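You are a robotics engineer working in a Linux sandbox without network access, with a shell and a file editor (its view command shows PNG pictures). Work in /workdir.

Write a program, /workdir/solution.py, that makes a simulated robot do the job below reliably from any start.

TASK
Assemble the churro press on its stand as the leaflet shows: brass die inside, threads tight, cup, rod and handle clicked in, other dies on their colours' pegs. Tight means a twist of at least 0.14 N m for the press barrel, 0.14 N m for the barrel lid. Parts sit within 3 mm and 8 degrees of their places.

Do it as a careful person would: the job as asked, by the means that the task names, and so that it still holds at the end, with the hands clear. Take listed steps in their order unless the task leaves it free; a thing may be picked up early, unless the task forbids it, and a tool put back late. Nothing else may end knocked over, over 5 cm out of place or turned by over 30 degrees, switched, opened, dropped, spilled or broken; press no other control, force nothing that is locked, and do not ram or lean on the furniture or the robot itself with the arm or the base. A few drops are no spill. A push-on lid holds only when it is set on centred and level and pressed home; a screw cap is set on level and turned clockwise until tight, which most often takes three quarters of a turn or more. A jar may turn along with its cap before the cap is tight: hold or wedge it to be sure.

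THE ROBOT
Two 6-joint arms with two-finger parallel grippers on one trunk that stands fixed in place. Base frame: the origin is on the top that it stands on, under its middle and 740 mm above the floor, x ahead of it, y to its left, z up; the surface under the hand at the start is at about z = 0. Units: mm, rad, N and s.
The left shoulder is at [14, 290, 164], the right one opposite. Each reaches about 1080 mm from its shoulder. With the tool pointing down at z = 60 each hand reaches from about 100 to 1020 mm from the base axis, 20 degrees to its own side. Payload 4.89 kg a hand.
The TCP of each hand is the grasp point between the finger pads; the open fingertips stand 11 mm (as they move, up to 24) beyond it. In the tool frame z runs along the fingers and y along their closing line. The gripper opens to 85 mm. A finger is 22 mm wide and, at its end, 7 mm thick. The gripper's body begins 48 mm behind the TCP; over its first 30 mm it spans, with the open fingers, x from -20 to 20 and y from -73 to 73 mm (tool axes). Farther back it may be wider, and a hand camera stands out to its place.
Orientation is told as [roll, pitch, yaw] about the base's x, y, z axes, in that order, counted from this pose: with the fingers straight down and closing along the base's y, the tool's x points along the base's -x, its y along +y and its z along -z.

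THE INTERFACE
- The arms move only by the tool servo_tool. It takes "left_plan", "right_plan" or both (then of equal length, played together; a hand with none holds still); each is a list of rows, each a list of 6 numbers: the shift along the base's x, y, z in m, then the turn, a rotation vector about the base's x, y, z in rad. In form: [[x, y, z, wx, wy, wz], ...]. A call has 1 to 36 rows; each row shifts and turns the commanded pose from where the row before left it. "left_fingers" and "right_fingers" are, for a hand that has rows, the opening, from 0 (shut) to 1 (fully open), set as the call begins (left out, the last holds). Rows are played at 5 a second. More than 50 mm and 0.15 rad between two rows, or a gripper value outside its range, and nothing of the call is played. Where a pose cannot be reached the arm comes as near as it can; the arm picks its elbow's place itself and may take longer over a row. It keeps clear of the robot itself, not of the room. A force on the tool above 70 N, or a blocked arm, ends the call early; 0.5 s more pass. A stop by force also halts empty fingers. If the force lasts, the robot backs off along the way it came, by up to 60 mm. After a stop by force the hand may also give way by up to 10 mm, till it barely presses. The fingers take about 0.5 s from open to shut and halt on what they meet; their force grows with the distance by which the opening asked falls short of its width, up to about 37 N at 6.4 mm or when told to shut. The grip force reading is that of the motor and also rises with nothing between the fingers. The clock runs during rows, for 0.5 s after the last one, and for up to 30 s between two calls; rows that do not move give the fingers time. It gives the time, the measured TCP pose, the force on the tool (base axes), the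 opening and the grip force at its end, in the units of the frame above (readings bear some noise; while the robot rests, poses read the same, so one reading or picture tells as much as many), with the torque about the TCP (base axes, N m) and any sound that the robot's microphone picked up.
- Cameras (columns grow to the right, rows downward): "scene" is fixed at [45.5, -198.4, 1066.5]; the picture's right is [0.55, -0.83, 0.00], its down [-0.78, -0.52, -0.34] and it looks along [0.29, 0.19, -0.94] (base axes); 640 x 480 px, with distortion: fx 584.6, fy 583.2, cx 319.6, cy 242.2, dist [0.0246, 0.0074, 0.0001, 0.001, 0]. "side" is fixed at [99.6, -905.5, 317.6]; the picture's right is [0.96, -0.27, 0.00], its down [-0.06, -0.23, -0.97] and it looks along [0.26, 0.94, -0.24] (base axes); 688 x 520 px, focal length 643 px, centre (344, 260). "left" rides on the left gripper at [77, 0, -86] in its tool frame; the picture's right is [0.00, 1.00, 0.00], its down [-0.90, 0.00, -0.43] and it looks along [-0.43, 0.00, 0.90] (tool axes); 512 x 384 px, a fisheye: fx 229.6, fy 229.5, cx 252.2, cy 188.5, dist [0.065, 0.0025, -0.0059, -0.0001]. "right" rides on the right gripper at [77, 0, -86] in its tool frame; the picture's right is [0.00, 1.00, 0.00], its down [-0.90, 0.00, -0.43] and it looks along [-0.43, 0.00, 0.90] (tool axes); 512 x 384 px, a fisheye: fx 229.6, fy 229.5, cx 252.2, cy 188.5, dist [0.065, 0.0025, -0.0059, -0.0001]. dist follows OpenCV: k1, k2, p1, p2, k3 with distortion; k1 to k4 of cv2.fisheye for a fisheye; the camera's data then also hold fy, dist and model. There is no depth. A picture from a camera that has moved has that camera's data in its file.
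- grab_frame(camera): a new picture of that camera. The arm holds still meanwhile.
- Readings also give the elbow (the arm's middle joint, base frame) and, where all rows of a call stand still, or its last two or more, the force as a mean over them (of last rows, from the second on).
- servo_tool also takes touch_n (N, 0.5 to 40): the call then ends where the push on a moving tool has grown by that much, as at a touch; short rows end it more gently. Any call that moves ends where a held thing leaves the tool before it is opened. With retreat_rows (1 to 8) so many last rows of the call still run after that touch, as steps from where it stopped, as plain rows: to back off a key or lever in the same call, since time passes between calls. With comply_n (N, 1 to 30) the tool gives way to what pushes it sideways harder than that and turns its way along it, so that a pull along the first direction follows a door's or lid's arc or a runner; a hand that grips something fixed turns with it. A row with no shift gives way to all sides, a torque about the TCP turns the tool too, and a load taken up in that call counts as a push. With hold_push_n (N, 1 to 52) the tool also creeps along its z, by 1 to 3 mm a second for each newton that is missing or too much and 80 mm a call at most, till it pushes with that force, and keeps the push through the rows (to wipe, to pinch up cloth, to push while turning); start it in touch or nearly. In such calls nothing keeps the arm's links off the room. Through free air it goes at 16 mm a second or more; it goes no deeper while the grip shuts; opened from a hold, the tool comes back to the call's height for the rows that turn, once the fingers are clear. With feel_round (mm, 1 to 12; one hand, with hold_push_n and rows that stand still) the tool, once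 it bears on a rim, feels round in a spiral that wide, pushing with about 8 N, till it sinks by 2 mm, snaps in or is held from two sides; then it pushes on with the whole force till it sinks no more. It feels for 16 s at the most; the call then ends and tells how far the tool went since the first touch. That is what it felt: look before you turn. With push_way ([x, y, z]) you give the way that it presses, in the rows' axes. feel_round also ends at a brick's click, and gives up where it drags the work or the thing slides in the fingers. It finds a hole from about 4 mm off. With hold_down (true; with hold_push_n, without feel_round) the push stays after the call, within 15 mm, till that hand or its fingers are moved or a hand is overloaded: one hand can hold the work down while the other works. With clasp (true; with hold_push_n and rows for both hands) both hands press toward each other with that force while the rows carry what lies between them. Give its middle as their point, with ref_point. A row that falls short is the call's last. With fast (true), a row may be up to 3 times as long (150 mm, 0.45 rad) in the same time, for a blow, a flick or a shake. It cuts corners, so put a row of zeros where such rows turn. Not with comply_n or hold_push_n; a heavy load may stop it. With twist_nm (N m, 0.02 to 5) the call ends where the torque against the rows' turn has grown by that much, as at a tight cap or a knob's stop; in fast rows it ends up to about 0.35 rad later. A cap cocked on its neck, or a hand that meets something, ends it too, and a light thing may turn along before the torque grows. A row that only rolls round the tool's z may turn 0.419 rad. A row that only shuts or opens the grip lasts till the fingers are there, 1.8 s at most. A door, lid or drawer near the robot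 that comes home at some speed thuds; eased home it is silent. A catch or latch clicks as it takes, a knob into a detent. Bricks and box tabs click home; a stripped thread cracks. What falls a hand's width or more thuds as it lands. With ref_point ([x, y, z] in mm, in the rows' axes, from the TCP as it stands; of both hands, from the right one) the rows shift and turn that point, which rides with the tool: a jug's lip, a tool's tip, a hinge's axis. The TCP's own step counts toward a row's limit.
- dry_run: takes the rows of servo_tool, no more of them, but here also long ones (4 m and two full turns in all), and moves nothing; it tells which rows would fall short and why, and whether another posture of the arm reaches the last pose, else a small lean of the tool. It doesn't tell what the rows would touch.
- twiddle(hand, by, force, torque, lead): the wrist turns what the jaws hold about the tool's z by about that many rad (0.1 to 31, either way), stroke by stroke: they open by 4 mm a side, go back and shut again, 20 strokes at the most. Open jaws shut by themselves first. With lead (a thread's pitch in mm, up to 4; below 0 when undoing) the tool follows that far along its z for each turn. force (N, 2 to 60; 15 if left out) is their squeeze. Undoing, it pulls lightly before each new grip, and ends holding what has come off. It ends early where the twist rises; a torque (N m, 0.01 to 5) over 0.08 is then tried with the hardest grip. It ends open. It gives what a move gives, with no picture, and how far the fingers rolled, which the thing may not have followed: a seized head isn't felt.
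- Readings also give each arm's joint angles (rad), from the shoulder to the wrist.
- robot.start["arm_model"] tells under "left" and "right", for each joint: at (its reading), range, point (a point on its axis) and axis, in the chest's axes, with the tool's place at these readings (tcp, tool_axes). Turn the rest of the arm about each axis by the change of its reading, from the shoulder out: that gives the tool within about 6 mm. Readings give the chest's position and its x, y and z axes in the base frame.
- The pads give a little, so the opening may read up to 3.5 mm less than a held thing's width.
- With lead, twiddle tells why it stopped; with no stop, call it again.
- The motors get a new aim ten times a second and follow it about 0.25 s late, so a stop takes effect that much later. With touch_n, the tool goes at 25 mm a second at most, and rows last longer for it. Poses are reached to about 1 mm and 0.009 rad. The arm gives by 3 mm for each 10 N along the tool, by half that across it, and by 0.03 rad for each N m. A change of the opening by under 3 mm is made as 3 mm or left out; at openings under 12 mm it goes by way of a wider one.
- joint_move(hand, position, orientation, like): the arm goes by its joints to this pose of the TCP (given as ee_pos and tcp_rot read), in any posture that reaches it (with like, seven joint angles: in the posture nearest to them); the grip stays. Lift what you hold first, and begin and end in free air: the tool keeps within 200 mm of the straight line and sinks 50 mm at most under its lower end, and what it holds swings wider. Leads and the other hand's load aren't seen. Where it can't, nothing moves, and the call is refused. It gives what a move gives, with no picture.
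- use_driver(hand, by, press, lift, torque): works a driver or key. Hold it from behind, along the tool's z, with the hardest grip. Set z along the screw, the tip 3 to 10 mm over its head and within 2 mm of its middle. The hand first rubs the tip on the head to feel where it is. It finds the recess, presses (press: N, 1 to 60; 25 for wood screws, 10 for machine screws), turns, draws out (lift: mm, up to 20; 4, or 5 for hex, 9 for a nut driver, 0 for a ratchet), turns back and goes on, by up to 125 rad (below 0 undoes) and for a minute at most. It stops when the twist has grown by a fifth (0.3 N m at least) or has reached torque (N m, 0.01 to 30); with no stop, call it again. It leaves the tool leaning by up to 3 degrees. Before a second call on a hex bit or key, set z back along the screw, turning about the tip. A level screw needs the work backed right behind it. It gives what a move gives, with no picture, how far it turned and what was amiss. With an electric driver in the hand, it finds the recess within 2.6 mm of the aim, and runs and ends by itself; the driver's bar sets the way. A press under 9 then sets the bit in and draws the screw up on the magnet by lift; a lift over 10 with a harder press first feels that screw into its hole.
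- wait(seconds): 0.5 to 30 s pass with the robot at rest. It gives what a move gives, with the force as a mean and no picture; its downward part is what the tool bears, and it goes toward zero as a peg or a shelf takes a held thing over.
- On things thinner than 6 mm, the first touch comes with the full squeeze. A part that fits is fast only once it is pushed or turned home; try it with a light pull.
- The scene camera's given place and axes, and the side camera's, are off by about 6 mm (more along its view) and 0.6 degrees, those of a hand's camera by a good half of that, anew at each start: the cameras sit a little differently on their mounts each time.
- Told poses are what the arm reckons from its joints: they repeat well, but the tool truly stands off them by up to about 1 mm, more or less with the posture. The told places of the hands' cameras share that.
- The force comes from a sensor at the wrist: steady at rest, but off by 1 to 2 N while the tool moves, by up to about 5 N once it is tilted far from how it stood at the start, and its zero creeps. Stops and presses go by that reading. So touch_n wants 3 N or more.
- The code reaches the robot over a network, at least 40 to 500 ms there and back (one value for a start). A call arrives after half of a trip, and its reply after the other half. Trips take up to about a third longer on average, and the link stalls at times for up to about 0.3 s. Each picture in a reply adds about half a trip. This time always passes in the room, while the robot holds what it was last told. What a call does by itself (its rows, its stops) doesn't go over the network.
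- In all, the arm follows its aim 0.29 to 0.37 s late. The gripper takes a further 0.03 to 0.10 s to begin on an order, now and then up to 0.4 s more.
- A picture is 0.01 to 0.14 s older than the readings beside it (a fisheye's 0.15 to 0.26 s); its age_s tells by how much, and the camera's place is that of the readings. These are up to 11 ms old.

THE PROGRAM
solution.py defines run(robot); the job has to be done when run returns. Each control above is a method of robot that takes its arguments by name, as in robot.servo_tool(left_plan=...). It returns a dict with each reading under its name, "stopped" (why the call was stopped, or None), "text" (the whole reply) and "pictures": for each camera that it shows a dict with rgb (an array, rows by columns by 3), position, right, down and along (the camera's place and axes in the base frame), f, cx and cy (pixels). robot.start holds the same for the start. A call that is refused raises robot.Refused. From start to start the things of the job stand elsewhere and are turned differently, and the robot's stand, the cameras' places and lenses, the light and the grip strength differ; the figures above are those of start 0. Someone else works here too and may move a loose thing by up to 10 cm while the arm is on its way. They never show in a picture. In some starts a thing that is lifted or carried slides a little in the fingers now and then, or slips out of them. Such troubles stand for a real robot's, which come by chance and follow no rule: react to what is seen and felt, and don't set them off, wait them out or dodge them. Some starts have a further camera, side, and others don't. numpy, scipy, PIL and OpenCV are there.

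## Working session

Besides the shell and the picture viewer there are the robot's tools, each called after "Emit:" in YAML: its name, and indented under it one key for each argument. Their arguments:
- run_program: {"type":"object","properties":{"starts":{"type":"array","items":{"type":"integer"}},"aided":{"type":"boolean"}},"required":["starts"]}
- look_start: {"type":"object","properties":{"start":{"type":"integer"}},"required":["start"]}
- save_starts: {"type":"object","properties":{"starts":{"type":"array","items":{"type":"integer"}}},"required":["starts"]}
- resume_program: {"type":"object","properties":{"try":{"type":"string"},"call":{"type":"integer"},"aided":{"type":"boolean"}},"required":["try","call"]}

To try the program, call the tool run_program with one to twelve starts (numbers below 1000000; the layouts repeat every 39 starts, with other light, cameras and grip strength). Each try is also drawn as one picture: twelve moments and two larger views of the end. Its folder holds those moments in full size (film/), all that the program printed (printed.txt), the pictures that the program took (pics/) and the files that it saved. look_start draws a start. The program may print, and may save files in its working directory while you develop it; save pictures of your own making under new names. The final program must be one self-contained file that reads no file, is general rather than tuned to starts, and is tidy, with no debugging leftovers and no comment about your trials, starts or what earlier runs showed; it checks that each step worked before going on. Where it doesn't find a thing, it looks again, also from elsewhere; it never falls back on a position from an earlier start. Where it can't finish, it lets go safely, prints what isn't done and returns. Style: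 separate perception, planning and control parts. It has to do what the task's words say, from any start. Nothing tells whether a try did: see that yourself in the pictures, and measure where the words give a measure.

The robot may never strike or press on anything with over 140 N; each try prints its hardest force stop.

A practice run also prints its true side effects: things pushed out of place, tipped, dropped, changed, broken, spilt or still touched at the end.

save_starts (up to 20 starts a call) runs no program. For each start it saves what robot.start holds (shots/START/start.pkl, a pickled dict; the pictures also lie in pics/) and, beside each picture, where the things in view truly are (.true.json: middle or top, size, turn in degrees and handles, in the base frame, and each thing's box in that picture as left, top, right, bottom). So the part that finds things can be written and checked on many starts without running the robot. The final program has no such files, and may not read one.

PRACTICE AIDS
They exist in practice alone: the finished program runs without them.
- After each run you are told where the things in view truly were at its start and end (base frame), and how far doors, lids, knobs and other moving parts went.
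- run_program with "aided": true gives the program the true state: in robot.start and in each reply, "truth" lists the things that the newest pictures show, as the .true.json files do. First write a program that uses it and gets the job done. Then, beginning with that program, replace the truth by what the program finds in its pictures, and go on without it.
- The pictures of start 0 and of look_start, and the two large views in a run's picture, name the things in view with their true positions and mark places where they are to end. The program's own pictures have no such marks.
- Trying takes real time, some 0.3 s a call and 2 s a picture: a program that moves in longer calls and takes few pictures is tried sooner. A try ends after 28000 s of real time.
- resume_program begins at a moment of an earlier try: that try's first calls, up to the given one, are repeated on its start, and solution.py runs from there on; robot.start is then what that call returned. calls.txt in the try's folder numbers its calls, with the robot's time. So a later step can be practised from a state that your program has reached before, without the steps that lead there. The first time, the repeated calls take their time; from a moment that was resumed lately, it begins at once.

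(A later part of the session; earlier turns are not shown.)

Emit:
run_program:
  starts: [2,3,5,6,7,8,9,10,16,25]
  aided: true

```text
start 2: the program ran to its end; ended at 1105 s after 611 calls; force stops 0; side effects: none; picture: runs/022_start2/film.png
truly, at the start (base frame, mm): marble stand middle [355.0, -35.0, 19.0], turned 168.0 degrees; red churro die middle [218.0, 231.0, 13.0], turned 86.0 degrees; green churro die middle [368.0, 207.0, 15.0], turned 162.0 degrees; blue churro die middle [287.0, 326.0, 15.0], turned -79.0 degrees; black churro die middle [340.0, 382.0, 15.0], turned -3.0 degrees; brass churro die middle [432.0, 210.0, 15.0], turned -123.0 degrees; piston middle [371.0, -443.0, 18.0], turned 39.0 degrees; buffer ring middle [506.0, -442.0, 12.0], turned 36.0 degrees; nozzle cup middle [470.0, 326.0, 23.0], turned -91.0 degrees; press barrel middle [477.0, -221.0, 35.0], turned 64.0 degrees; piston rod middle [470.0, -390.0, 76.0], turned -90.0 degrees; barrel lid middle [382.0, -206.0, 17.0], turned -154.0 degrees; cross handle middle [288.0, -342.0, 19.0], turned 25.0 degrees; churro press leaflet middle [651.0, 44.0, 133.0], turned -87.0 degrees; churro press board middle [375.0, -315.0, 10.0], turned -90.0 degrees; churro press board middle [370.0, 308.0, 4.0], turned -91.0 degrees
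truly, at the end (base frame, mm): marble stand middle [355.0, -36.0, 19.0], turned 168.0 degrees; red churro die middle [417.0, -85.0, 26.0], turned 31.0 degrees; green churro die middle [432.0, -18.0, 26.0], turned 136.0 degrees; blue churro die middle [276.0, -54.0, 26.0], turned -136.0 degrees; black churro die middle [291.0, 13.0, 26.0], turned 15.0 degrees; brass churro die middle [355.0, -35.0, 50.0], turned -152.0 degrees; piston middle [356.0, -36.0, 70.0], turned 123.0 degrees; buffer ring middle [355.0, -35.0, 164.0], turned 88.0 degrees; nozzle cup middle [355.0, -36.0, 34.0], turned -104.0 degrees; press barrel middle [355.0, -36.0, 94.0], turned -164.0 degrees; piston rod middle [355.0, -36.0, 139.0], turned -42.0 degrees; barrel lid middle [355.0, -36.0, 148.0], turned -138.0 degrees; cross handle middle [355.0, -36.0, 207.0], turned -13.0 degrees; churro press board middle [375.0, -315.0, 10.0], turned -90.0 degrees; churro press board middle [370.0, 308.0, 4.0], turned -91.0 degrees; yellow t-shirt middle [667.0, 468.0, 36.0], its own corners (two of the hem, then the upper outer ends) [[588.0, 463.0, 5.0], [660.0, 472.0, 5.0], [716.0, 369.0, 5.0], [613.0, 545.0, 5.0]], the middle of its top edge [751.0, 446.0, 9.0], 20% lying open
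red die: the fingers did not close on it
The churro press is assembled.

start 3: the program ran to its end; ended at 1075 s after 647 calls; force stops 0; side effects: none; picture: runs/022_start3/film.png
truly, at the start (base frame, mm): marble stand middle [230.0, 43.0, 19.0], turned 150.0 degrees; red churro die middle [295.0, 286.0, 15.0], turned 9.0 degrees; green churro die middle [241.0, 224.0, 15.0], turned -93.0 degrees; blue churro die middle [320.0, 414.0, 15.0], turned -39.0 degrees; black churro die middle [375.0, 345.0, 15.0], turned -90.0 degrees; brass churro die middle [372.0, 257.0, 15.0], turned 78.0 degrees; piston middle [363.0, -434.0, 21.0], turned 131.0 degrees; buffer ring middle [355.0, -187.0, 8.0], turned -165.0 degrees; nozzle cup middle [489.0, 270.0, 23.0], turned 56.0 degrees; press barrel middle [571.0, -248.0, 27.0], turned -1.0 degrees; piston rod middle [449.0, -417.0, 76.0], turned -95.0 degrees; barrel lid middle [399.0, -299.0, 17.0], turned 108.0 degrees; cross handle middle [272.0, -338.0, 19.0], turned 60.0 degrees; churro press leaflet middle [681.0, -31.0, 133.0], turned -89.0 degrees; churro press board middle [360.0, -335.0, 10.0], turned -95.0 degrees; churro press board middle [375.0, 335.0, 4.0], turned -90.0 degrees
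truly, at the end (base frame, mm): marble stand middle [230.0, 43.0, 19.0], turned 150.0 degrees; red churro die middle [274.0, -22.0, 26.0], turned -20.0 degrees; green churro die middle [310.0, 36.0, 26.0], turned -124.0 degrees; blue churro die middle [150.0, 50.0, 26.0], turned 125.0 degrees; black churro die middle [186.0, 109.0, 26.0], turned 0.0 degrees; brass churro die middle [231.0, 44.0, 50.0], turned 32.0 degrees; piston middle [229.0, 43.0, 70.0], turned -133.0 degrees; buffer ring middle [230.0, 43.0, 164.0], turned -121.0 degrees; nozzle cup middle [230.0, 44.0, 34.0], turned -32.0 degrees; press barrel middle [230.0, 44.0, 94.0], turned 47.0 degrees; piston rod middle [229.0, 43.0, 139.0], turned -16.0 degrees; barrel lid middle [230.0, 44.0, 148.0], turned 168.0 degrees; cross handle middle [229.0, 43.0, 207.0], turned 149.0 degrees; churro press board middle [375.0, 335.0, 4.0], turned -90.0 degrees; churro press board middle [360.0, -335.0, 10.0], turned -95.0 degrees; yellow t-shirt middle [658.0, 435.0, 36.0], its own corners (two of the hem, then the upper outer ends) [[579.0, 430.0, 5.0], [651.0, 439.0, 5.0], [707.0, 336.0, 5.0], [603.0, 511.0, 5.0]], the middle of its top edge [742.0, 413.0, 9.0], 20% lying open
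nozzle cup: it has moved
The churro press is assembled.

start 5: the program ran to its end; ended at 3128 s after 1722 calls; force stops 0; side effects: none; picture: runs/022_start5/film.png
truly, at the start (base frame, mm): marble stand middle [314.0, -82.0, 19.0], turned 111.0 degrees; red churro die middle [149.0, 132.0, 7.0], turned -115.0 degrees; green churro die middle [360.0, 129.0, 15.0], turned -180.0 degrees; blue churro die middle [318.0, 289.0, 15.0], turned -179.0 degrees; black churro die middle [375.0, 245.0, 15.0], turned -90.0 degrees; brass churro die middle [436.0, 148.0, 15.0], turned 17.0 degrees; piston middle [455.0, -427.0, 21.0], turned 155.0 degrees; buffer ring middle [417.0, -528.0, 16.0], turned 65.0 degrees; nozzle cup middle [475.0, 255.0, 23.0], turned -90.0 degrees; press barrel middle [513.0, -328.0, 33.0], turned 145.0 degrees; piston rod middle [473.0, -488.0, 76.0], turned -89.0 degrees; barrel lid middle [358.0, -299.0, 17.0], turned -48.0 degrees; cross handle middle [281.0, -442.0, 19.0], turned -100.0 degrees; churro press board middle [377.0, -415.0, 10.0], turned -89.0 degrees; churro press leaflet middle [678.0, -56.0, 133.0], turned -88.0 degrees; churro press board middle [375.0, 235.0, 4.0], turned -90.0 degrees
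truly, at the end (base frame, mm): marble stand middle [314.0, -82.0, 19.0], turned 111.0 degrees; red churro die middle [306.0, -161.0, 26.0], turned -125.0 degrees; green churro die middle [371.0, -137.0, 26.0], turned 156.0 degrees; blue churro die middle [256.0, -26.0, 26.0], turned 126.0 degrees; black churro die middle [320.0, -2.0, 26.0], turned -129.0 degrees; brass churro die middle [436.0, 148.0, 15.0], turned 17.0 degrees; piston middle [455.0, -427.0, 21.0], turned 155.0 degrees; buffer ring middle [417.0, -528.0, 16.0], turned 65.0 degrees; nozzle cup middle [475.0, 255.0, 23.0], turned -90.0 degrees; press barrel middle [513.0, -328.0, 33.0], turned 145.0 degrees; piston rod middle [473.0, -488.0, 76.0], turned -89.0 degrees; barrel lid middle [358.0, -299.0, 17.0], turned -48.0 degrees; cross handle middle [281.0, -442.0, 19.0], turned -100.0 degrees; churro press board middle [377.0, -415.0, 10.0], turned -89.0 degrees; yellow t-shirt middle [658.0, 335.0, 36.0], its own corners (two of the hem, then the upper outer ends) [[579.0, 330.0, 5.0], [651.0, 339.0, 5.0], [707.0, 236.0, 5.0], [603.0, 411.0, 5.0]], the middle of its top edge [742.0, 313.0, 9.0], 20% lying open; churro press board middle [375.0, 235.0, 4.0], turned -90.0 degrees
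nozzle cup: there is no way to grip it
nozzle cup: it is not to be seen
nozzle cup: it has moved
nozzle cup: it is not to be seen
nozzle cup: it is not to be seen
nozzle cup: it is not to be seen
nozzle cup: it is not to be seen
nozzle cup: it is not to be seen
nozzle cup: it is not to be seen
Not done: nozzle cup, brass die, press barrel, piston, piston rod, barrel lid, buffer ring, cross handle

start 6: the program ran to its end; ended at 1087 s after 615 calls; force stops 0; side effects: none; picture: runs/022_start6/film.png
truly, at the start (base frame, mm): marble stand middle [374.0, -34.0, 19.0], turned -95.0 degrees; red churro die middle [84.0, 205.0, 7.0], turned 36.0 degrees; green churro die middle [303.0, 170.0, 15.0], turned 164.0 degrees; blue churro die middle [225.0, 289.0, 15.0], turned -89.0 degrees; black churro die middle [249.0, 354.0, 15.0], turned -46.0 degrees; brass churro die middle [460.0, 185.0, 15.0], turned 116.0 degrees; piston middle [380.0, -350.0, 21.0], turned -171.0 degrees; buffer ring middle [321.0, -443.0, 16.0], turned 101.0 degrees; nozzle cup middle [425.0, 302.0, 23.0], turned -89.0 degrees; press barrel middle [430.0, -253.0, 33.0], turned -44.0 degrees; piston rod middle [414.0, -419.0, 76.0], turned -94.0 degrees; barrel lid middle [472.0, -361.0, 16.0], turned -161.0 degrees; cross handle middle [207.0, -262.0, 19.0], turned 152.0 degrees; churro press leaflet middle [622.0, -42.0, 133.0], turned -88.0 degrees; churro press board middle [323.0, -339.0, 10.0], turned -94.0 degrees; yellow t-shirt middle [617.0, 362.0, 36.0], its own corners (two of the hem, then the upper outer ends) [[538.0, 355.0, 5.0], [610.0, 366.0, 5.0], [668.0, 264.0, 5.0], [561.0, 437.0, 5.0]], the middle of its top edge [701.0, 341.0, 9.0],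 21% lying open
truly, at the end (base frame, mm): marble stand middle [374.0, -34.0, 19.0], turned -95.0 degrees; red churro die middle [414.0, 35.0, 26.0], turned -150.0 degrees; green churro die middle [346.0, 41.0, 26.0], turned 128.0 degrees; blue churro die middle [401.0, -108.0, 26.0], turned -125.0 degrees; black churro die middle [333.0, -102.0, 26.0], turned -111.0 degrees; brass churro die middle [374.0, -34.0, 50.0], turned 79.0 degrees; piston middle [374.0, -34.0, 70.0], turned -124.0 degrees; buffer ring middle [374.0, -34.0, 164.0], turned 174.0 degrees; nozzle cup middle [374.0, -34.0, 34.0], turned -97.0 degrees; press barrel middle [374.0, -34.0, 94.0], turned 112.0 degrees; piston rod middle [374.0, -34.0, 139.0], turned -33.0 degrees; barrel lid middle [374.0, -34.0, 148.0], turned -119.0 degrees; cross handle middle [374.0, -34.0, 207.0], turned 85.0 degrees; yellow t-shirt middle [617.0, 362.0, 36.0], its own corners (two of the hem, then the upper outer ends) [[538.0, 355.0, 5.0], [610.0, 366.0, 5.0], [668.0, 264.0, 5.0], [561.0, 437.0, 5.0]], the middle of its top edge [701.0, 341.0, 9.0], 21% lying open; churro press board middle [323.0, -339.0, 10.0], turned -94.0 degrees; washing basin middle [614.0, 352.0, 30.0], turned -89.0 degrees
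The churro press is assembled.

start 7: the program ran to its end; ended at 1099 s after 666 calls; force stops 0; side effects: none; picture: runs/022_start7/film.png
truly, at the start (base frame, mm): marble stand middle [406.0, 84.0, 19.0], turned 170.0 degrees; red churro die middle [246.0, 313.0, 15.0], turned -89.0 degrees; green churro die middle [296.0, 214.0, 15.0], turned -52.0 degrees; blue churro die middle [263.0, 399.0, 15.0], turned -4.0 degrees; black churro die middle [375.0, 337.0, 15.0], turned -90.0 degrees; brass churro die middle [462.0, 251.0, 15.0], turned -25.0 degrees; piston middle [433.0, -260.0, 21.0], turned 98.0 degrees; buffer ring middle [400.0, -321.0, 16.0], turned 175.0 degrees; nozzle cup middle [475.0, 348.0, 23.0], turned -90.0 degrees; press barrel middle [452.0, -181.0, 31.0], turned 162.0 degrees; piston rod middle [485.0, -384.0, 76.0], turned -84.0 degrees; barrel lid middle [349.0, -234.0, 17.0], turned -11.0 degrees; cross handle middle [232.0, -243.0, 19.0], turned 93.0 degrees; churro press leaflet middle [657.0, -1.0, 133.0], turned -91.0 degrees; churro press board middle [382.0, -319.0, 10.0], turned -84.0 degrees; churro press board middle [375.0, 327.0, 4.0], turned -90.0 degrees
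truly, at the end (base frame, mm): marble stand middle [406.0, 85.0, 19.0], turned 170.0 degrees; red churro die middle [471.0, 38.0, 26.0], turned -114.0 degrees; green churro die middle [482.0, 106.0, 26.0], turned -63.0 degrees; blue churro die middle [329.0, 63.0, 26.0], turned -92.0 degrees; black churro die middle [340.0, 131.0, 26.0], turned 132.0 degrees; brass churro die middle [406.0, 85.0, 50.0], turned -61.0 degrees; piston middle [406.0, 84.0, 70.0], turned 133.0 degrees; buffer ring middle [405.0, 84.0, 164.0], turned -135.0 degrees; nozzle cup middle [406.0, 85.0, 34.0], turned -101.0 degrees; press barrel middle [406.0, 85.0, 94.0], turned -95.0 degrees; piston rod middle [406.0, 84.0, 139.0], turned -25.0 degrees; barrel lid middle [406.0, 85.0, 148.0], turned 24.0 degrees; cross handle middle [406.0, 84.0, 207.0], turned 170.0 degrees; churro press board middle [375.0, 327.0, 4.0], turned -90.0 degrees; churro press board middle [382.0, -319.0, 10.0], turned -84.0 degrees; yellow t-shirt middle [665.0, 430.0, 36.0], its own corners (two of the hem, then the upper outer ends) [[586.0, 427.0, 5.0], [658.0, 435.0, 5.0], [712.0, 330.0, 5.0], [613.0, 508.0, 5.0]], the middle of its top edge [748.0, 406.0, 9.0], 20% lying open
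nozzle cup: it has moved
cross handle: it has moved
The churro press is assembled.

start 8: the program ran to its end; ended at 1116 s after 678 calls; force stops 0; side effects: none; picture: runs/022_start8/film.png
truly, at the start (base frame, mm): marble stand middle [371.0, -24.0, 19.0], turned -20.0 degrees; red churro die middle [196.0, 249.0, 7.0], turned 95.0 degrees; green churro die middle [359.0, 218.0, 15.0], turned -87.0 degrees; blue churro die middle [275.0, 345.0, 15.0], turned -90.0 degrees; black churro die middle [307.0, 427.0, 15.0], turned -107.0 degrees; brass churro die middle [433.0, 209.0, 13.0], turned -65.0 degrees; piston middle [503.0, -324.0, 21.0], turned 21.0 degrees; buffer ring middle [381.0, -382.0, 16.0], turned 76.0 degrees; nozzle cup middle [475.0, 355.0, 23.0], turned -90.0 degrees; press barrel middle [368.0, -324.0, 35.0], turned -33.0 degrees; piston rod middle [479.0, -389.0, 76.0], turned -96.0 degrees; barrel lid middle [392.0, -213.0, 17.0], turned 176.0 degrees; cross handle middle [238.0, -217.0, 16.0], turned -80.0 degrees; churro press leaflet middle [676.0, 9.0, 133.0], turned -92.0 degrees; churro press board middle [393.0, -304.0, 10.0], turned -96.0 degrees; churro press board middle [375.0, 335.0, 4.0], turned -90.0 degrees
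truly, at the end (base frame, mm): marble stand middle [371.0, -24.0, 19.0], turned -20.0 degrees; red churro die middle [316.0, 33.0, 26.0], turned -45.0 degrees; green churro die middle [292.0, -32.0, 26.0], turned -122.0 degrees; blue churro die middle [451.0, -16.0, 26.0], turned 10.0 degrees; black churro die middle [427.0, -81.0, 26.0], turned 131.0 degrees; brass churro die middle [371.0, -24.0, 50.0], turned -85.0 degrees; piston middle [372.0, -25.0, 70.0], turned 58.0 degrees; buffer ring middle [372.0, -25.0, 164.0], turned 119.0 degrees; nozzle cup middle [371.0, -24.0, 34.0], turned -112.0 degrees; press barrel middle [371.0, -24.0, 94.0], turned -172.0 degrees; piston rod middle [372.0, -25.0, 139.0], turned -51.0 degrees; barrel lid middle [371.0, -24.0, 148.0], turned -159.0 degrees; cross handle middle [372.0, -25.0, 207.0], turned -19.0 degrees; churro press board middle [375.0, 335.0, 4.0], turned -90.0 degrees; churro press board middle [393.0, -304.0, 10.0], turned -96.0 degrees; yellow t-shirt middle [671.0, 461.0, 36.0], its own corners (two of the hem, then the upper outer ends) [[592.0, 455.0, 5.0], [664.0, 465.0, 5.0], [722.0, 364.0, 5.0], [615.0, 537.0, 5.0]], the middle of its top edge [755.0, 441.0, 9.0], 20% lying open
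buffer ring: the fingers did not close on it
black die: the left arm was stopped: stopped in row 2 (left hand): the held thing left the tool; the commanded pose is now the measured one
The churro press is assembled.

start 9: the program ran to its end; ended at 2281 s after 1188 calls; force stops 0; side effects: none; picture: runs/022_start9/film.png
truly, at the start (base frame, mm): marble stand middle [315.0, 42.0, 19.0], turned 176.0 degrees; red churro die middle [223.0, 255.0, 15.0], turned -40.0 degrees; green churro die middle [322.0, 272.0, 15.0], turned -120.0 degrees; blue churro die middle [262.0, 391.0, 15.0], turned 78.0 degrees; black churro die middle [357.0, 353.0, 15.0], turned -90.0 degrees; brass churro die middle [514.0, 223.0, 11.0], turned 11.0 degrees; piston middle [483.0, -217.0, 21.0], turned 31.0 degrees; buffer ring middle [530.0, -269.0, 16.0], turned -142.0 degrees; nozzle cup middle [457.0, 363.0, 23.0], turned -90.0 degrees; press barrel middle [442.0, -444.0, 33.0], turned -139.0 degrees; piston rod middle [502.0, -391.0, 76.0], turned -80.0 degrees; barrel lid middle [389.0, -218.0, 17.0], turned -177.0 degrees; cross handle middle [313.0, -292.0, 19.0], turned 103.0 degrees; churro press leaflet middle [672.0, 7.0, 133.0], turned -91.0 degrees; churro press board middle [396.0, -332.0, 10.0], turned -80.0 degrees; churro press board middle [357.0, 343.0, 4.0], turned -90.0 degrees
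truly, at the end (base frame, mm): marble stand middle [314.0, 41.0, 19.0], turned 176.0 degrees; red churro die middle [384.0, 1.0, 26.0], turned -75.0 degrees; green churro die middle [388.0, 70.0, 26.0], turned -153.0 degrees; blue churro die middle [240.0, 13.0, 26.0], turned -35.0 degrees; black churro die middle [245.0, 81.0, 26.0], turned 140.0 degrees; brass churro die middle [315.0, 41.0, 50.0], turned -6.0 degrees; piston middle [314.0, 41.0, 70.0], turned 74.0 degrees; buffer ring middle [530.0, -269.0, 16.0], turned -142.0 degrees; nozzle cup middle [314.0, 42.0, 34.0], turned 174.0 degrees; press barrel middle [314.0, 42.0, 94.0], turned -61.0 degrees; piston rod middle [369.0, -37.0, 23.0], turned 25.0 degrees; barrel lid middle [389.0, -218.0, 17.0], turned -177.0 degrees; cross handle middle [313.0, -292.0, 19.0], turned 103.0 degrees; churro press board middle [396.0, -332.0, 10.0], turned -80.0 degrees; churro press board middle [357.0, 343.0, 4.0], turned -90.0 degrees; yellow t-shirt middle [673.0, 420.0, 36.0], its own corners (two of the hem, then the upper outer ends) [[594.0, 415.0, 5.0], [666.0, 424.0, 5.0], [723.0, 321.0, 5.0], [618.0, 496.0, 5.0]], the middle of its top edge [757.0, 398.0, 9.0], 21% lying open
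brass die: the left arm was stopped: stopped in row 2 (left hand): the held thing left the tool; the commanded pose is now the measured one
piston rod: the right arm was stopped: stopped in row 16 (right hand): the held thing left the tool; the commanded pose is now the measured one
piston rod: there is no way to grip it
piston rod: there is no way to grip it
piston rod: there is no way to grip it
piston rod: there is no way to grip it
piston rod: there is no way to grip it
piston rod: it is not to be seen
piston rod: there is no way to grip it
piston rod: it is not to be seen
blue die: the left arm was stopped: stopped in row 3 (left hand): the held thing left the tool; the commanded pose is now the measured one
red die: it does not go onto its seat
Not done: piston rod, barrel lid, buffer ring, cross handle

start 10: the program ran to its end; ended at 2747 s after 1292 calls; force stops 0; side effects: cp cup on the floor; picture: runs/022_start10/film.png
truly, at the start (base frame, mm): marble stand middle [264.0, -1.0, 19.0], turned -134.0 degrees; red churro die middle [182.0, 238.0, 15.0], turned 52.0 degrees; green churro die middle [328.0, 229.0, 15.0], turned -45.0 degrees; blue churro die middle [212.0, 427.0, 15.0], turned -156.0 degrees; black churro die middle [291.0, 310.0, 15.0], turned -166.0 degrees; brass churro die middle [425.0, 265.0, 15.0], turned -90.0 degrees; piston middle [476.0, -335.0, 20.0], turned -109.0 degrees; buffer ring middle [319.0, -316.0, 16.0], turned 108.0 degrees; nozzle cup middle [425.0, 355.0, 23.0], turned -90.0 degrees; press barrel middle [433.0, -214.0, 33.0], turned -135.0 degrees; piston rod middle [420.0, -390.0, 76.0], turned -90.0 degrees; barrel lid middle [305.0, -228.0, 17.0], turned 153.0 degrees; cross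 handle middle [151.0, -245.0, 16.0], turned -178.0 degrees; churro press leaflet middle [635.0, -79.0, 133.0], turned -90.0 degrees; yellow t-shirt middle [608.0, 435.0, 36.0], its own corners (two of the hem, then the upper outer ends) [[529.0, 429.0, 5.0], [601.0, 439.0, 5.0], [657.0, 336.0, 5.0], [553.0, 511.0, 5.0]], the middle of its top edge [692.0, 412.0, 9.0], 20% lying open; washing basin middle [605.0, 425.0, 30.0], turned -90.0 degrees
truly, at the end (base frame, mm): marble stand middle [264.0, -1.0, 19.0], turned -134.0 degrees; red churro die middle [338.0, 26.0, 26.0], turned 38.0 degrees; green churro die middle [290.0, 74.0, 26.0], turned -74.0 degrees; blue churro die middle [240.0, -77.0, 26.0], turned 102.0 degrees; black churro die middle [190.0, -30.0, 26.0], turned 135.0 degrees; brass churro die middle [425.0, 264.0, 15.0], turned -90.0 degrees; piston middle [476.0, -335.0, 20.0], turned -109.0 degrees; buffer ring middle [319.0, -316.0, 16.0], turned 108.0 degrees; nozzle cup middle [909.0, 1533.0, -725.0], turned 85.0 degrees; press barrel middle [433.0, -214.0, 33.0], turned -135.0 degrees; piston rod middle [420.0, -390.0, 76.0], turned -90.0 degrees; barrel lid middle [305.0, -228.0, 17.0], turned 153.0 degrees; cross handle middle [151.0, -245.0, 16.0], turned -178.0 degrees; yellow t-shirt middle [608.0, 435.0, 36.0], its own corners (two of the hem, then the upper outer ends) [[529.0, 429.0, 5.0], [601.0, 439.0, 5.0], [657.0, 336.0, 5.0], [553.0, 511.0, 5.0]], the middle of its top edge [692.0, 412.0, 9.0], 20% lying open; washing basin middle [605.0, 425.0, 30.0], turned -90.0 degrees; churro press board middle [326.0, 334.0, 4.0], turned -90.0 degrees
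nozzle cup: it slipped out of the fingers
nozzle cup: there is no way to grip it
nozzle cup: it is not to be seen
nozzle cup: it is not to be seen
nozzle cup: it is not to be seen
nozzle cup: it is not to be seen
nozzle cup: it is not to be seen
nozzle cup: it is not to be seen
nozzle cup: it is not to be seen
Not done: nozzle cup, brass die, press barrel, piston, piston rod, barrel lid, buffer ring, cross handle

start 16: the program ran to its end; ended at 1158 s after 674 calls; force stops 0; side effects: none; picture: runs/022_start16/film.png
truly, at the start (base frame, mm): marble stand middle [255.0, 86.0, 19.0], turned -38.0 degrees; red churro die middle [195.0, 328.0, 15.0], turned 94.0 degrees; green churro die middle [445.0, 280.0, 15.0], turned -150.0 degrees; blue churro die middle [225.0, 395.0, 15.0], turned -90.0 degrees; black churro die middle [283.0, 404.0, 15.0], turned -8.0 degrees; brass churro die middle [274.0, 500.0, 15.0], turned -60.0 degrees; piston middle [440.0, -187.0, 21.0], turned 103.0 degrees; buffer ring middle [378.0, -225.0, 16.0], turned 155.0 degrees; nozzle cup middle [425.0, 405.0, 23.0], turned -90.0 degrees; press barrel middle [303.0, -388.0, 33.0], turned -117.0 degrees; piston rod middle [420.0, -340.0, 76.0], turned -90.0 degrees; barrel lid middle [337.0, -135.0, 14.0], turned -68.0 degrees; cross handle middle [158.0, -192.0, 11.0], turned -91.0 degrees; churro press leaflet middle [605.0, 14.0, 133.0], turned -93.0 degrees; churro press board middle [325.0, -265.0, 10.0], turned -90.0 degrees; yellow t-shirt middle [612.0, 473.0, 36.0], its own corners (two of the hem, then the upper outer ends) [[534.0, 466.0, 5.0], [605.0, 477.0, 5.0], [664.0, 376.0, 5.0], [556.0, 549.0, 5.0]], the middle of its top edge [696.0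, 453.0, 9.0], 20% lying open
truly, at the end (base frame, mm): marble stand middle [254.0, 86.0, 19.0], turned -38.0 degrees; red churro die middle [219.0, 158.0, 26.0], turned 178.0 degrees; green churro die middle [177.0, 104.0, 26.0], turned -173.0 degrees; blue churro die middle [332.0, 69.0, 26.0], turned -46.0 degrees; black churro die middle [289.0, 15.0, 26.0], turned -78.0 degrees; brass churro die middle [254.0, 86.0, 50.0], turned 154.0 degrees; piston middle [254.0, 86.0, 70.0], turned 135.0 degrees; buffer ring middle [254.0, 86.0, 164.0], turned -155.0 degrees; nozzle cup middle [254.0, 86.0, 34.0], turned -130.0 degrees; press barrel middle [254.0, 86.0, 94.0], turned -20.0 degrees; barrel lid middle [254.0, 86.0, 148.0], turned -48.0 degrees; cross handle middle [254.0, 86.0, 207.0], turned -38.0 degrees; yellow t-shirt middle [612.0, 473.0, 36.0], its own corners (two of the hem, then the upper outer ends) [[534.0, 466.0, 5.0], [605.0, 477.0, 5.0], [664.0, 376.0, 5.0], [556.0, 549.0, 5.0]], the middle of its top edge [696.0, 453.0, 9.0], 20% lying open; washing basin middle [609.0, 464.0, 30.0], turned -89.0 degrees; churro press board middle [325.0, 385.0, 4.0], turned -90.0 degrees; churro press board middle [325.0, -265.0, 10.0], turned -90.0 degrees
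black die: the left arm was stopped: stopped in row 8 (left hand): the held thing left the tool; the commanded pose is now the measured one
The churro press is assembled.

start 25: the program ran to its end; ended at 1185 s after 729 calls; force stops 0; side effects: none; picture: runs/022_start25/film.png
truly, at the start (base frame, mm): marble stand middle [241.0, -105.0, 19.0], turned 33.0 degrees; red churro die middle [141.0, 183.0, 7.0], turned 46.0 degrees; green churro die middle [305.0, 197.0, 15.0], turned 56.0 degrees; blue churro die middle [282.0, 363.0, 15.0], turned -147.0 degrees; black churro die middle [325.0, 295.0, 15.0], turned -90.0 degrees; brass churro die middle [419.0, 180.0, 15.0], turned 82.0 degrees; piston middle [297.0, -458.0, 21.0], turned -69.0 degrees; buffer ring middle [360.0, -367.0, 16.0], turned -110.0 degrees; nozzle cup middle [425.0, 305.0, 23.0], turned -90.0 degrees; press barrel middle [462.0, -351.0, 34.0], turned -99.0 degrees; piston rod middle [425.0, -438.0, 76.0], turned -90.0 degrees; barrel lid middle [430.0, -247.0, 17.0], turned 63.0 degrees; cross handle middle [230.0, -362.0, 19.0], turned -90.0 degrees; churro press leaflet middle [601.0, -31.0, 133.0], turned -86.0 degrees; churro press board middle [330.0, -362.0, 10.0], turned -90.0 degrees
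truly, at the end (base frame, mm): marble stand middle [241.0, -105.0, 19.0], turned 33.0 degrees; red churro die middle [162.0, -115.0, 26.0], turned -102.0 degrees; green churro die middle [200.0, -173.0, 26.0], turned 89.0 degrees; blue churro die middle [283.0, -37.0, 26.0], turned 5.0 degrees; black churro die middle [321.0, -94.0, 26.0], turned 48.0 degrees; brass churro die middle [241.0, -104.0, 50.0], turned 38.0 degrees; piston middle [242.0, -105.0, 70.0], turned 22.0 degrees; buffer ring middle [241.0, -105.0, 164.0], turned -60.0 degrees; nozzle cup middle [241.0, -105.0, 34.0], turned -149.0 degrees; press barrel middle [241.0, -105.0, 94.0], turned 115.0 degrees; piston rod middle [242.0, -105.0, 139.0], turned -29.0 degrees; barrel lid middle [241.0, -105.0, 148.0], turned 95.0 degrees; cross handle middle [242.0, -105.0, 207.0], turned -148.0 degrees; yellow t-shirt middle [608.0, 385.0, 36.0], its own corners (two of the hem, then the upper outer ends) [[529.0, 380.0, 5.0], [601.0, 389.0, 5.0], [657.0, 286.0, 5.0], [553.0, 461.0, 5.0]], the middle of its top edge [692.0, 363.0, 9.0], 20% lying open; churro press board middle [330.0, -362.0, 10.0], turned -90.0 degrees; washing basin middle [605.0, 375.0, 30.0], turned -90.0 degrees
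buffer ring: the right arm was stopped: stopped in row 4 (right hand): the held thing left the tool; the commanded pose is now the measured one
buffer ring: the right arm was stopped: stopped in row 4 (right hand): the held thing left the tool; the commanded pose is now the measured one
buffer ring: the right arm was stopped: stopped in row 1 (right hand): the held thing left the tool; the commanded pose is now the measured one
The churro press is assembled.
```

```bash
cd /workdir; for s in 8 9 16 25; do echo "#### $s"; grep -B7 -A5 "left the tool" runs/022_start$s/trace.txt | grep -v -E "check_press|=====" | cut -c1-150; done | head -120
```

```text
#### 8
 520    867 locate black die 0.53 at [307. 427.   8.] d[-0.2  0.1  0. ] tilt 0.0/0 
 520    867 plan_fetch seat True n 34 left w 40.3 lean 20/20 tcp [ 7.  -1.9 26.8] 
 520    867    route <genexpr> care 1.0 0.8s [[357, 414, 187], [357, 414, 232], [432, -108, 270], [432, -108, 135], [428, -88, 79]]
 524    873 confirm True left d[ 0.  -0.1  0. ] tilt 0.0/0 
 529    881 grip left F[ 0.  -0.3  0.4] tw -0.04 w 41.0 off [-0.8  0.1  0.5] 
 531    883    route travel care 1.0 0.8s [[357, 413, 187], [357, 413, 232], [432, -107, 271], [432, -107, 136], [428, -87, 79]]
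 534    887    heard thud
 534    887 !! black die: the left arm was stopped: stopped in row 2 (left hand): the held thing left the tool; the commanded pose is now the measured
 541    898 locate black die 0.54 at [352. 415.   8.] d[-0.3 -0.4  0. ] tilt 0.0/0 
 541    898 plan_fetch seat True n 46 left w 40.3 lean 20/20 tcp [ 1.9  7.  26.8] 
 545    905 confirm True left d[ 0.1 -0.6  0. ] tilt 0.0/0 
 550    913 grip left F[ 0.9 -0.2 -0.3] tw -0.05 w 41.0 off [-1.5  0.5 -0.1] 
 557    924 find_held plan d[ 0.3  0.5 -0.6] tilt 0.5/0 
#### 9
 111    195 press True nozzle cup true off [0. 0. 0.] tilt 0 
 121    209 locate brass die 0.44 at [513. 224.   4.] d[ 0.   0.  -0.6] tilt 10.4/13 
 121    209 plan_fetch seat True n 18 left w 40.3 lean 10/0 tcp [ 0.   0.  29.6] 
 125    215 confirm True left d[ 0.   0.3 -0.6] tilt 10.4/13 
 130    224 grip left F[-0.3 -0.2  0.4] tw -0.02 w 40.7 off [ 0.6 -0.6 -0.1] 
 135    229    heard thud
 135    229 !! brass die: the left arm was stopped: stopped in row 2 (left hand): the held thing left the tool; the commanded pose is now the measured
 144    242 locate brass die 0.59 at [522. 219.   0.] d[ 0.2 -0.3  0. ] tilt 0.0/0 
 144    242 plan_fetch seat True n 9 left w 40.3 lean 0/0 tcp [ 0.   0.  29.6] 
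 150    255 confirm True left d[-0.6 -0.4  0. ] tilt 0.0/0 
 155    264 grip left F[-1.2  0.3  0.1] tw 0.01 w 40.3 off [ 0.3  0.3 -0. ] 
 162    273 find_held plan d[-0.6  0.9 -0.1] tilt 0.2/0 
--
 276    490 touch False right F[-0.2  0.1  0.6] tw 0.01 w 18.7 foot 135.5 
 286    507 locate piston rod 0.46 at [ 502. -391.    8.] d[ 0.2  0.3 -0.5] tilt 0.0/0 
 286    507 plan_fetch seat True n 528 right w 12 lean 0/0 tcp [  0.    0.  125.5] 
 290    514 confirm True right d[-0.6  0.2 -0.5] tilt 0.0/0 
 295    523 grip right F[0.  0.4 0.9] tw 0.00 w 11.9 off [ 0.4 -0.2  0.1] 
 300    532    heard thud
 300    532 !! piston rod: the right arm was stopped: stopped in row 16 (right hand): the held thing left the tool; the commanded pose is now the meas
 307    542 missed ['piston rod'] 
 342    621 locate piston rod 0.41 at [582. 203.  10.] d[208.9 169.  -16.6] tilt 92.5/73 [18s]
 342    621 plan_fetch seat True n 0 [231s]
 342    621 doubt piston rod 
 342    621 !! piston rod: there is no way to grip it
--
 879   1674 nestle [242.6  80.4] left F[1.5 0.6 5.2] tw 0.01 w 40.0 foot 19.0 
 884   1681 is_seated True true off [-0.6 -0.9  1. ] tilt 0 
 893   1695 locate blue die 0.72 at [262. 391.   8.] d[0.4 0.1 0. ] tilt 0.0/0 
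 893   1695 plan_fetch seat True n 127 left w 40.3 lean 10/10 tcp [ 2.8 -0.  26.9] 
 897   1701 confirm True left d[0.6 0.1 0. ] tilt 0.0/0 
 902   1710 grip left F[0.1 0.4 0.2] tw 0.01 w 40.0 off [ 0.2 -0.1 -0.8] 
 906   1714 !! blue die: the left arm was stopped: stopped in row 3 (left hand): the held thing left the tool; the commanded pose is now the measured 
 913   1724 locate blue die 0.74 at [264. 392.   8.] d[-0.3 -0.4  0. ] tilt 0.0/0 
 913   1724 plan_fetch seat True n 126 left w 40.3 lean 10/10 tcp [ 2.8 -0.  26.9] 
 917   1735 confirm True left d[-0.2 -0.1  0. ] tilt 0.0/0 
 922   1744 grip left F[-0.5  0.2 -0.1] tw -0.01 w 40.3 off [ 0.   0.1 -0.3] 
 930   1756 find_held plan d[ 0.3  0.4 -0.3] tilt 0.1/0 
#### 16
 494    869 locate black die 0.48 at [283. 404.   8.] d[-0.5 -0.1  0. ] tilt 0.0/0 
 494    869 plan_fetch seat True n 29 left w 40.3 lean 20/20 tcp [ 7.  -1.9 26.8] 
 494    869    route <genexpr> care 1.0 0.8s [[309, 397, 121], [309, 397, 166], [293, -13, 315], [293, -13, 135], [290, 7, 79]]
 498    875 confirm True left d[-0.2 -0.   0. ] tilt 0.0/0 
 503    884 grip left F[-0.1 -0.1 -0.2] tw -0.01 w 40.9 off [ 0.9  0.8 -0.3] 
 505    886    route travel care 1.0 0.7s [[310, 397, 121], [310, 397, 166], [293, -14, 315], [293, -14, 135], [290, 6, 78]]
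 509    892    heard thud
 509    892 !! black die: the left arm was stopped: stopped in row 8 (left hand): the held thing left the tool; the commanded pose is now the measured
 518    905 missed ['black die'] 
 524    914 locate black die 0.52 at [302. 272.   8.] d[-0.1  0.8  0. ] tilt 0.0/0 
 524    914 plan_fetch seat True n 44 left w 40.3 lean 20/20 tcp [ 1.9 -7.  26.8] 
 524    914    route <genexpr> care 1.0 0.6s [[315, 222, 187], [315, 222, 277], [278, -11, 270], [278, -11, 135], [287, 8, 79]]
 528    921 confirm True left d[0.2 0.6 0. ] tilt 0.0/0 
#### 25
 414    693 hover True lean 1 true off [ 1.  0. 57.] tilt 0 
 416    699 touch True right F[ 0.  -0.2  0.8] tw 0.00 w 25.2 foot 156.3 
 420    704 is_seated True true off [1. 1. 0.] tilt 0 
 428    713 touch True right F[-0.3  0.1  0.6] tw -0.02 w 40.0 
 446    739 push_home False right F[-5.2 -5.2 52.8] tw 0.01 w 44.9 
 447    740 !! buffer ring: the right arm was stopped: stopped in row 4 (right hand): the held thing left the tool; the commanded pose is now the meas
 455    749 touch True right F[ 0.3 -0.3  0.6] tw -0.01 w 40.0 
 475    778 push_home False right F[-1.9 -5.5 55.2] tw 0.02 w 46.0 
 476    780 !! buffer ring: the right arm was stopped: stopped in row 4 (right hand): the held thing left the tool; the commanded pose is now the meas
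 484    788 touch True right F[0.1 0.5 1.5] tw -0.03 w 40.0 
 501    812 push_home False right F[-4.4 -7.2 58.6] tw -0.03 w 40.4 
 502    813 !! buffer ring: the right arm was stopped: stopped in row 1 (right hand): the held thing left the tool; the commanded pose is now the meas
 510    822 touch True right F[-0.2  0.   1. ] tw -0.01 w 40.8 
 528    848 push_home False right F[0.  0.2 5.5] tw -0.01 w 36.0 
 529    850 press False barrel lid true off [0.  0.  0.5] tilt 0 
```

```bash
cd /workdir; grep SLID runs/022_*/trace.txt | cut -c10-220; echo; head -32 runs/022_start10/trace.txt | cut -c1-170 | tail -30; echo; head -14 runs/022_start5/trace.txt | cut -c1-330
```

```text
start10/trace.txt:  80    155 find_held plan d[-0.2 -0.1  4.3] tilt 0.4/1 yaw -3.5 SLID [-1.6  0.   6.4] rot 2.2 fit d[ 1.2 -0.9 -2.1] tilt 2.1/1 yaw -3.5 
start10/trace.txt:  86    163 find_held plan d[1.3 0.2 5.2] tilt 0.1/4 yaw -0.2 SLID [0.5 0.  5.8] rot 1.3 fit d[ 0.7  0.6 -0.5] tilt 1.3/4 yaw -0.2 
start2/trace.txt: 413    763 find_held plan d[0.6 0.4 3.1] tilt 0.2/4 yaw -0.1 SLID [-0.3  0.   2.7] rot 3.9 fit d[0.5 0.5 0.4] tilt 4.1/4 yaw -0.1 
start6/trace.txt: 557    986 find_held plan d[-0.8 -0.5 -0.1] tilt 0.2/0 SLID [-2.6  0.   3.8] rot 2.4 fit d[ 2.9 -0.8 -2.7] tilt 2.5/0 
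start9/trace.txt: 198    337 find_held plan d[-0.5  1.   2.1] tilt 0.5/2 SLID [-3.3  0.   2.5] rot 2.3 fit d[ 0.1  0.3 -1.9] tilt 1.8/2 

  64    126 locate nozzle cup 0.62 at [424. 355.   8.] d[-0.7 -0.   0. ] tilt 0.0/0 yaw 0.0 
  64    126 plan_fetch seat True n 77 left w 58 lean 0/0 tcp [ 0.  0. 32.] 
  68    134 confirm True left d[-0.8 -0.2  0. ] tilt 0.0/0 yaw 0.0 
  73    143 grip left F[0.4 0.1 0.2] tw -0.02 w 57.2 off [-0.1  0.2  0.1] 
  75    146 check_foot d[-0.9 -0.1 -0.6] tilt 0.3/0 yaw 0.2 
  80    155 find_held plan d[-0.2 -0.1  4.3] tilt 0.4/1 yaw -3.5 SLID [-1.6  0.   6.4] rot 2.2 fit d[ 1.2 -0.9 -2.1] tilt 2.1/1 yaw -3.5 
  80    155 check_foot d[ 1.2 -0.9 -2.1] tilt 2.1/1 yaw 17.5 
  80    155 check_press d[ 0.7 -0.2] yaw 0.6 
  83    158 find_held plan d[ 1.1 -1.  -2.7] tilt 0.0/3 yaw 17.8 
  83    158 check_foot d[ 1.1 -1.  -2.7] tilt 0.0/3 yaw -0.2 
  83    158 check_press d[ 0.6 -0.2] yaw 0.6 
  86    163 find_held plan d[1.3 0.2 5.2] tilt 0.1/4 yaw -0.2 SLID [0.5 0.  5.8] rot 1.3 fit d[ 0.7  0.6 -0.5] tilt 1.3/4 yaw -0.2 
  86    163 check_foot d[ 0.7  0.6 -0.5] tilt 1.3/4 yaw 34.3 
  86    163 check_press d[ 0.5 -0.1] yaw 0.5 
  89    167 find_held plan d[ 0.7  0.2 -1.1] tilt 0.1/5 yaw 33.8 
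  89    167 check_foot d[ 0.7  0.2 -1.1] tilt 0.1/5 yaw 33.8 
  89    167 check_press d[ 0.6 -0.2] yaw 0.5 
  91    172 hover True lean 3 true off [ 0.  0. 16.] tilt 5 [6s]
  93    174 touch True left F[-0.8  0.   1.4] tw -0.01 w 48.8 foot 32.0 
  94    177 nestle [264.5  -1.7] left F[-1.9  1.8  6.3] tw 0.00 w 48.8 foot 31.5 
  94    177 !! nozzle cup: it slipped out of the fingers
 105    206    heard thud, thud
 135    243 search lid 0.78 0.9/-0.5/t0 | blue 0.73 1.0/0.0/t0 | red 0.70 0.4/0.0/t0 | green 0.66 0.5/0.0/t0 | black 0.64 0.1/0.0/t0 | ring 0.60 0.7/0.0/t0 | brass 0.59 1
 142    283 locate nozzle cup 0.26 at [ 303. -228.    8.] d[ -606.5 -1761.4   748. ] tilt 0.0/180 yaw 5.0 [46s]
 142    283 plan_fetch seat True n 0 [91s]
 142    283 doubt nozzle cup 
 142    283 !! nozzle cup: there is no way to grip it
 171    350 search lid 0.78 1.1/-0.5/t0 | blue 0.70 1.1/0.0/t0 | green 0.68 0.4/0.0/t0 | red 0.67 0.4/0.0/t0 | brass 0.62 0.8/0.0/t0 | ring 0.62 1.1/0.0/t0 | barrel 0.61 
 209    433 search lid 0.77 1.1/-0.5/t0 | blue 0.73 0.9/0.0/t0 | red 0.69 0.2/0.0/t0 | green 0.66 0.1/0.0/t0 | ring 0.62 0.8/0.0/t0 | brass 0.61 0.9/0.0/t0 | black 0.59 0
 247    517 search lid 0.78 1.2/-0.5/t0 | blue 0.73 1.1/0.0/t0 | red 0.70 0.5/0.0/t0 | green 0.67 0.8/0.0/t0 | ring 0.62 1.0/0.0/t0 | barrel 0.61 0.3/-0.6/t1 | black 0.60

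  58     88 survey d[ 0.2 -0. ] yaw -0.5 boards 2 fix 3 | cup 0.48 567.2/0.0/t0 | brass 0.59 0.5/0.0/t0 | barrel 0.48 0.6/-1.3/t0 | piston 0.53 1.1/0.0/t0 | rod 0.27 1.0/-0.5/t0 | lid 0.82 0.6/-0.5/t0 | ring 0.64 0.7/0.0/t0 | handle 0.68 1.9/0.0/t0 | black 0.59 0.4/0.0/t0 | blue 0.65 0.5/0.0/t0 | green 0.67 0.3/0.0/t0 | red 0.63
  58     88 ===== nozzle cup cpu 32
  67    117 locate nozzle cup 0.30 at [ 356. -300.    8.] d[-118.7 -555.3    0. ] tilt 0.0/0 yaw 0.1 
  67    117 plan_fetch seat True n 0 [88s]
  67    117 doubt nozzle cup 
  67    117 !! nozzle cup: there is no way to grip it
  96    179 search lid 0.82 0.4/-0.5/t0 | handle 0.69 1.3/0.0/t0 | green 0.67 0.5/0.0/t0 | ring 0.65 0.6/0.0/t0 | blue 0.65 0.4/0.0/t0 | red 0.64 0.5/0.0/t0 | brass 0.58 0.6/0.0/t0 | black 0.57 0.7/0.0/t0 | piston 0.54 0.7/0.0/t0 | barrel 0.49 0.2/-1.6/t-0 | rod 0.27 0.6/-0.5/t0 [16s]
 126    226 search lid 0.83 0.5/-0.5/t0 | handle 0.66 2.1/0.0/t0 | green 0.65 0.2/0.0/t0 | blue 0.65 0.4/0.0/t0 | red 0.64 0.8/0.0/t0 | ring 0.61 1.1/0.0/t0 | black 0.61 0.7/0.0/t0 | brass 0.59 0.6/0.0/t0 | piston 0.46 0.9/0.0/t0 | barrel 0.46 0.1/-1.9/t-1 | rod 0.24 1.9/-0.5/t0 [17s]
 156    274 search lid 0.82 0.5/-0.5/t0 | handle 0.66 1.6/0.0/t0 | blue 0.65 0.7/0.0/t0 | green 0.65 0.4/0.0/t0 | red 0.61 0.7/0.0/t0 | ring 0.61 0.8/0.0/t0 | brass 0.59 0.8/0.0/t0 | black 0.58 0.8/0.0/t0 | piston 0.46 0.7/0.0/t0 | barrel 0.42 1.5/-2.0/t1 | rod 0.31 0.9/-0.5/t0 | cup 0.27 567.0/0.0/t0 [22s]
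 194    350 search lid 0.83 0.4/-0.5/t0 | blue 0.64 0.5/0.0/t0 | green 0.64 0.4/0.0/t0 | black 0.63 0.7/0.0/t0 | handle 0.63 2.1/0.0/t0 | ring 0.62 0.6/0.0/t0 | red 0.61 0.6/0.0/t0 | brass 0.55 0.8/0.0/t0 | barrel 0.46 0.6/-3.3/t0 | piston 0.45 0.6/0.0/t0 | rod 0.32 1.0/-0.5/t0 | cup 0.23 457.1/24.7/t97 [24s]
 230    423 search lid 0.82 0.4/-0.5/t0 | blue 0.65 0.5/0.0/t0 | handle 0.62 2.3/0.0/t0 | green 0.62 0.6/0.0/t0 | black 0.61 0.5/0.0/t0 | ring 0.61 0.4/0.0/t0 | red 0.58 0.6/0.0/t0 | brass 0.56 0.2/0.0/t0 | piston 0.50 0.7/0.0/t0 | barrel 0.45 0.5/-0.5/t-1 | rod 0.27 3.0/-0.5/t0 [24s]
 230    423 !! nozzle cup: it is not to be seen
 258    475 search lid 0.81 0.2/-0.5/t0 | handle 0.69 1.3/0.0/t0 | green 0.68 0.8/0.0/t0 | blue 0.64 0.5/0.0/t0 | red 0.64 0.4/0.0/t0 | black 0.60 0.9/0.0/t0 | ring 0.60 0.9/0.0/t0 | brass 0.60 0.6/0.0/t0 | piston 0.54 0.9/0.0/t0 | barrel 0.48 0.6/-1.4/t-0 | rod 0.27 1.4/-0.5/t0 [23s]
 288    528 search lid 0.82 0.5/-0.5/t0 | blue 0.67 0.4/0.0/t0 | green 0.66 0.3/0.0/t0 | handle 0.65 2.3/0.0/t0 | red 0.63 0.2/0.0/t0 | ring 0.60 0.9/0.0/t0 | black 0.60 0.5/0.0/t0 | brass 0.56 0.4/0.0/t0 | piston 0.49 0.7/0.0/t0 | barrel 0.45 0.4/-1.5/t-1 | rod 0.23 3.1/-0.5/t0 [25s]
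```

```bash
cd /workdir; for s in 2 3 6 7 8 9 16 25; do echo "#### $s: $(grep -E 'heard|=====' runs/022_start$s/trace.txt | awk '{ if ($3=="=====") printf "| %s ", $5=="die"?$4:$5; else printf "%s%s@%s ", $4,$5,$1 }')"; done; sed -n '/===== buffer/,/===== cross/p' runs/022_start25/trace.txt | cut -c1-140 | grep -v -E "locate|plan_f|confirm|check_press"| head -30; grep -B3 -A2 "pop" runs/022_start25/rows.txt | cut -c1-220 | tail -14
```

```text
#### 2: | cup snap@101 | brass | barrel pop@163 snap@164 | cpu | rod snap@278 | lid | ring | handle snap@427 | black | blue | green | red 
#### 3: | cup snap@132 | brass | barrel pop@224 snap@225 pop@239 snap@243 | cpu | rod snap@344 | lid | ring | handle snap@493 | black | blue | green | red 
#### 6: | cup snap@103 | brass | barrel pop@169 snap@170 | cpu | rod snap@291 | lid | ring | handle snap@444 | black | blue | green | red 
#### 7: | cup snap@124 | brass | barrel pop@204 snap@207 | cpu | rod snap@303 | lid | ring | handle snap@512 | black | blue | green | red 
#### 8: | cup snap@111 | brass | barrel | cpu | rod snap@286 | lid | ring | handle snap@504 | black thud@534 | blue | green | red 
#### 9: | cup snap@110 | brass thud@135 | barrel pop@217 snap@221 | cpu | rod thud@300 | black | blue | green | red 
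#### 16: | cup snap@104 | brass | barrel pop@205 snap@206 | cpu | rod snap@320 | lid | ring | handle snap@479 | black thud@509 | blue | green | red 
#### 25: | cup snap@109 | brass | barrel pop@185 snap@189 | cpu thud@251 | rod snap@284 | lid pop@338 | ring | handle snap@563 | black | blue | green | red 
 389    657 ===== buffer ring cpu 61
 406    682 grip right F[ 0.6 -0.3 -0.5] tw 0.00 w 25.2 off [-1.1 -0.1 -0. ] 
 412    690 find_held plan d[0.1 0.8 0.1] tilt 0.5/1 
 414    693 hover True lean 1 true off [ 1.  0. 57.] tilt 0 
 416    699 touch True right F[ 0.  -0.2  0.8] tw 0.00 w 25.2 foot 156.3 
 420    704 is_seated True true off [1. 1. 0.] tilt 0 
 428    713 touch True right F[-0.3  0.1  0.6] tw -0.02 w 40.0 
 446    739 push_home False right F[-5.2 -5.2 52.8] tw 0.01 w 44.9 
 447    740 !! buffer ring: the right arm was stopped: stopped in row 4 (right hand): the held thing left the tool; the commanded pose is no
 455    749 touch True right F[ 0.3 -0.3  0.6] tw -0.01 w 40.0 
 475    778 push_home False right F[-1.9 -5.5 55.2] tw 0.02 w 46.0 
 476    780 !! buffer ring: the right arm was stopped: stopped in row 4 (right hand): the held thing left the tool; the commanded pose is no
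 484    788 touch True right F[0.1 0.5 1.5] tw -0.03 w 40.0 
 501    812 push_home False right F[-4.4 -7.2 58.6] tw -0.03 w 40.4 
 502    813 !! buffer ring: the right arm was stopped: stopped in row 1 (right hand): the held thing left the tool; the commanded pose is no
 510    822 touch True right F[-0.2  0.   1. ] tw -0.01 w 40.8 
 528    848 push_home False right F[0.  0.2 5.5] tw -0.01 w 36.0 
 529    850 press False barrel lid true off [0.  0.  0.5] tilt 0 
 529    850 ===== cross handle cpu 66
182 292.5 r 2  [241.8, -104.1, 184.7] [0.005, 0.004, -2.915] F [0.5, -0.5, 0.1] T [0.08, 0.08, 0.0] w 65.2   
183 293.6 r 2  [241.9, -104.0, 184.7] [0.005, 0.004, -2.915] F [0.7, -0.1, 0.2] T [0.02, 0.09, 0.0] w 65.2   
184 296.5 r 11 {'touch_n': 5} [242.1, -103.6, 149.7] [0.002, -0.005, -2.908] F [0.0, -0.2, 0.0] T [0.04, 0.02, 0.02] w 65.2   
185 298.0 r 3 {'right_fingers': 0.0} [241.8, -104.1, 149.9] [0.002, -0.002, -2.906] F [1.1, -1.9, -0.2] T [-0.23, 0.02, 0.04] w 49.6  pop 
186 305.9 r 36 {'hold_push_n': 4, 'push_way': [0, 0, -1], 'twist_nm': 0.2} [241.5, -103.5, 147.2] [0.002, -0.009, -1.611] F [-0.1, 0.5, 3.4] T [-0.09, 0.13, 0.04] w 49.6   
187 307.2 r 3 {'hold_push_n': 4, 'push_way': [0, 0, -1], 'twist_nm': 0.2} [241.7, -103.6, 147.0] [0.002, -0.003, -2.03] F [-0.2, -0.6, 3.4] T [0.03, 0.03, 0.04] w 49.6   
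--
335 569.2 r 8  [240.1, -104.8, 164.4] [0.002, 0.0, -2.911] F [0.6, -0.1, 0.2] T [0.02, 0.1, 0.03] w 69.6   
336 570.2 r 2  [240.1, -104.8, 164.4] [0.002, 0.0, -2.911] F [0.7, -0.1, 0.1] T [0.02, 0.11, 0.02] w 69.6   
337 571.7 r 3 {'right_fingers': 0.0} [240.1, -104.6, 164.7] [0.004, 0.0, -2.911] F [0.7, 0.1, 0.6] T [0.03, 0.11, 0.01] w 58.8   
338 579.6 r 36 {'hold_push_n': 4, 'push_way': [0, 0, -1], 'twist_nm': 0.2} [240.5, -104.8, 162.4] [0.007, 0.003, -1.614] F [1.8, -1.7, 2.8] T [0.05, -0.03, 0.05] w 58.8  pop 
339 580.9 r 3 {'hold_push_n': 4, 'push_way': [0, 0, -1], 'twist_nm': 0.2} [241.2, -104.7, 162.1] [0.002, 0.005, -2.026] F [1.3, -2.3, 5.7] T [-0.01, -0.06, 0.07] w 58.8   
340 582.2 r 3  [240.5, -105.0, 162.1] [0.007, 0.008, -2.028] F [1.5, -1.0, 0.0] T [0.03, -0.11, -0.01] w 58.8   
```

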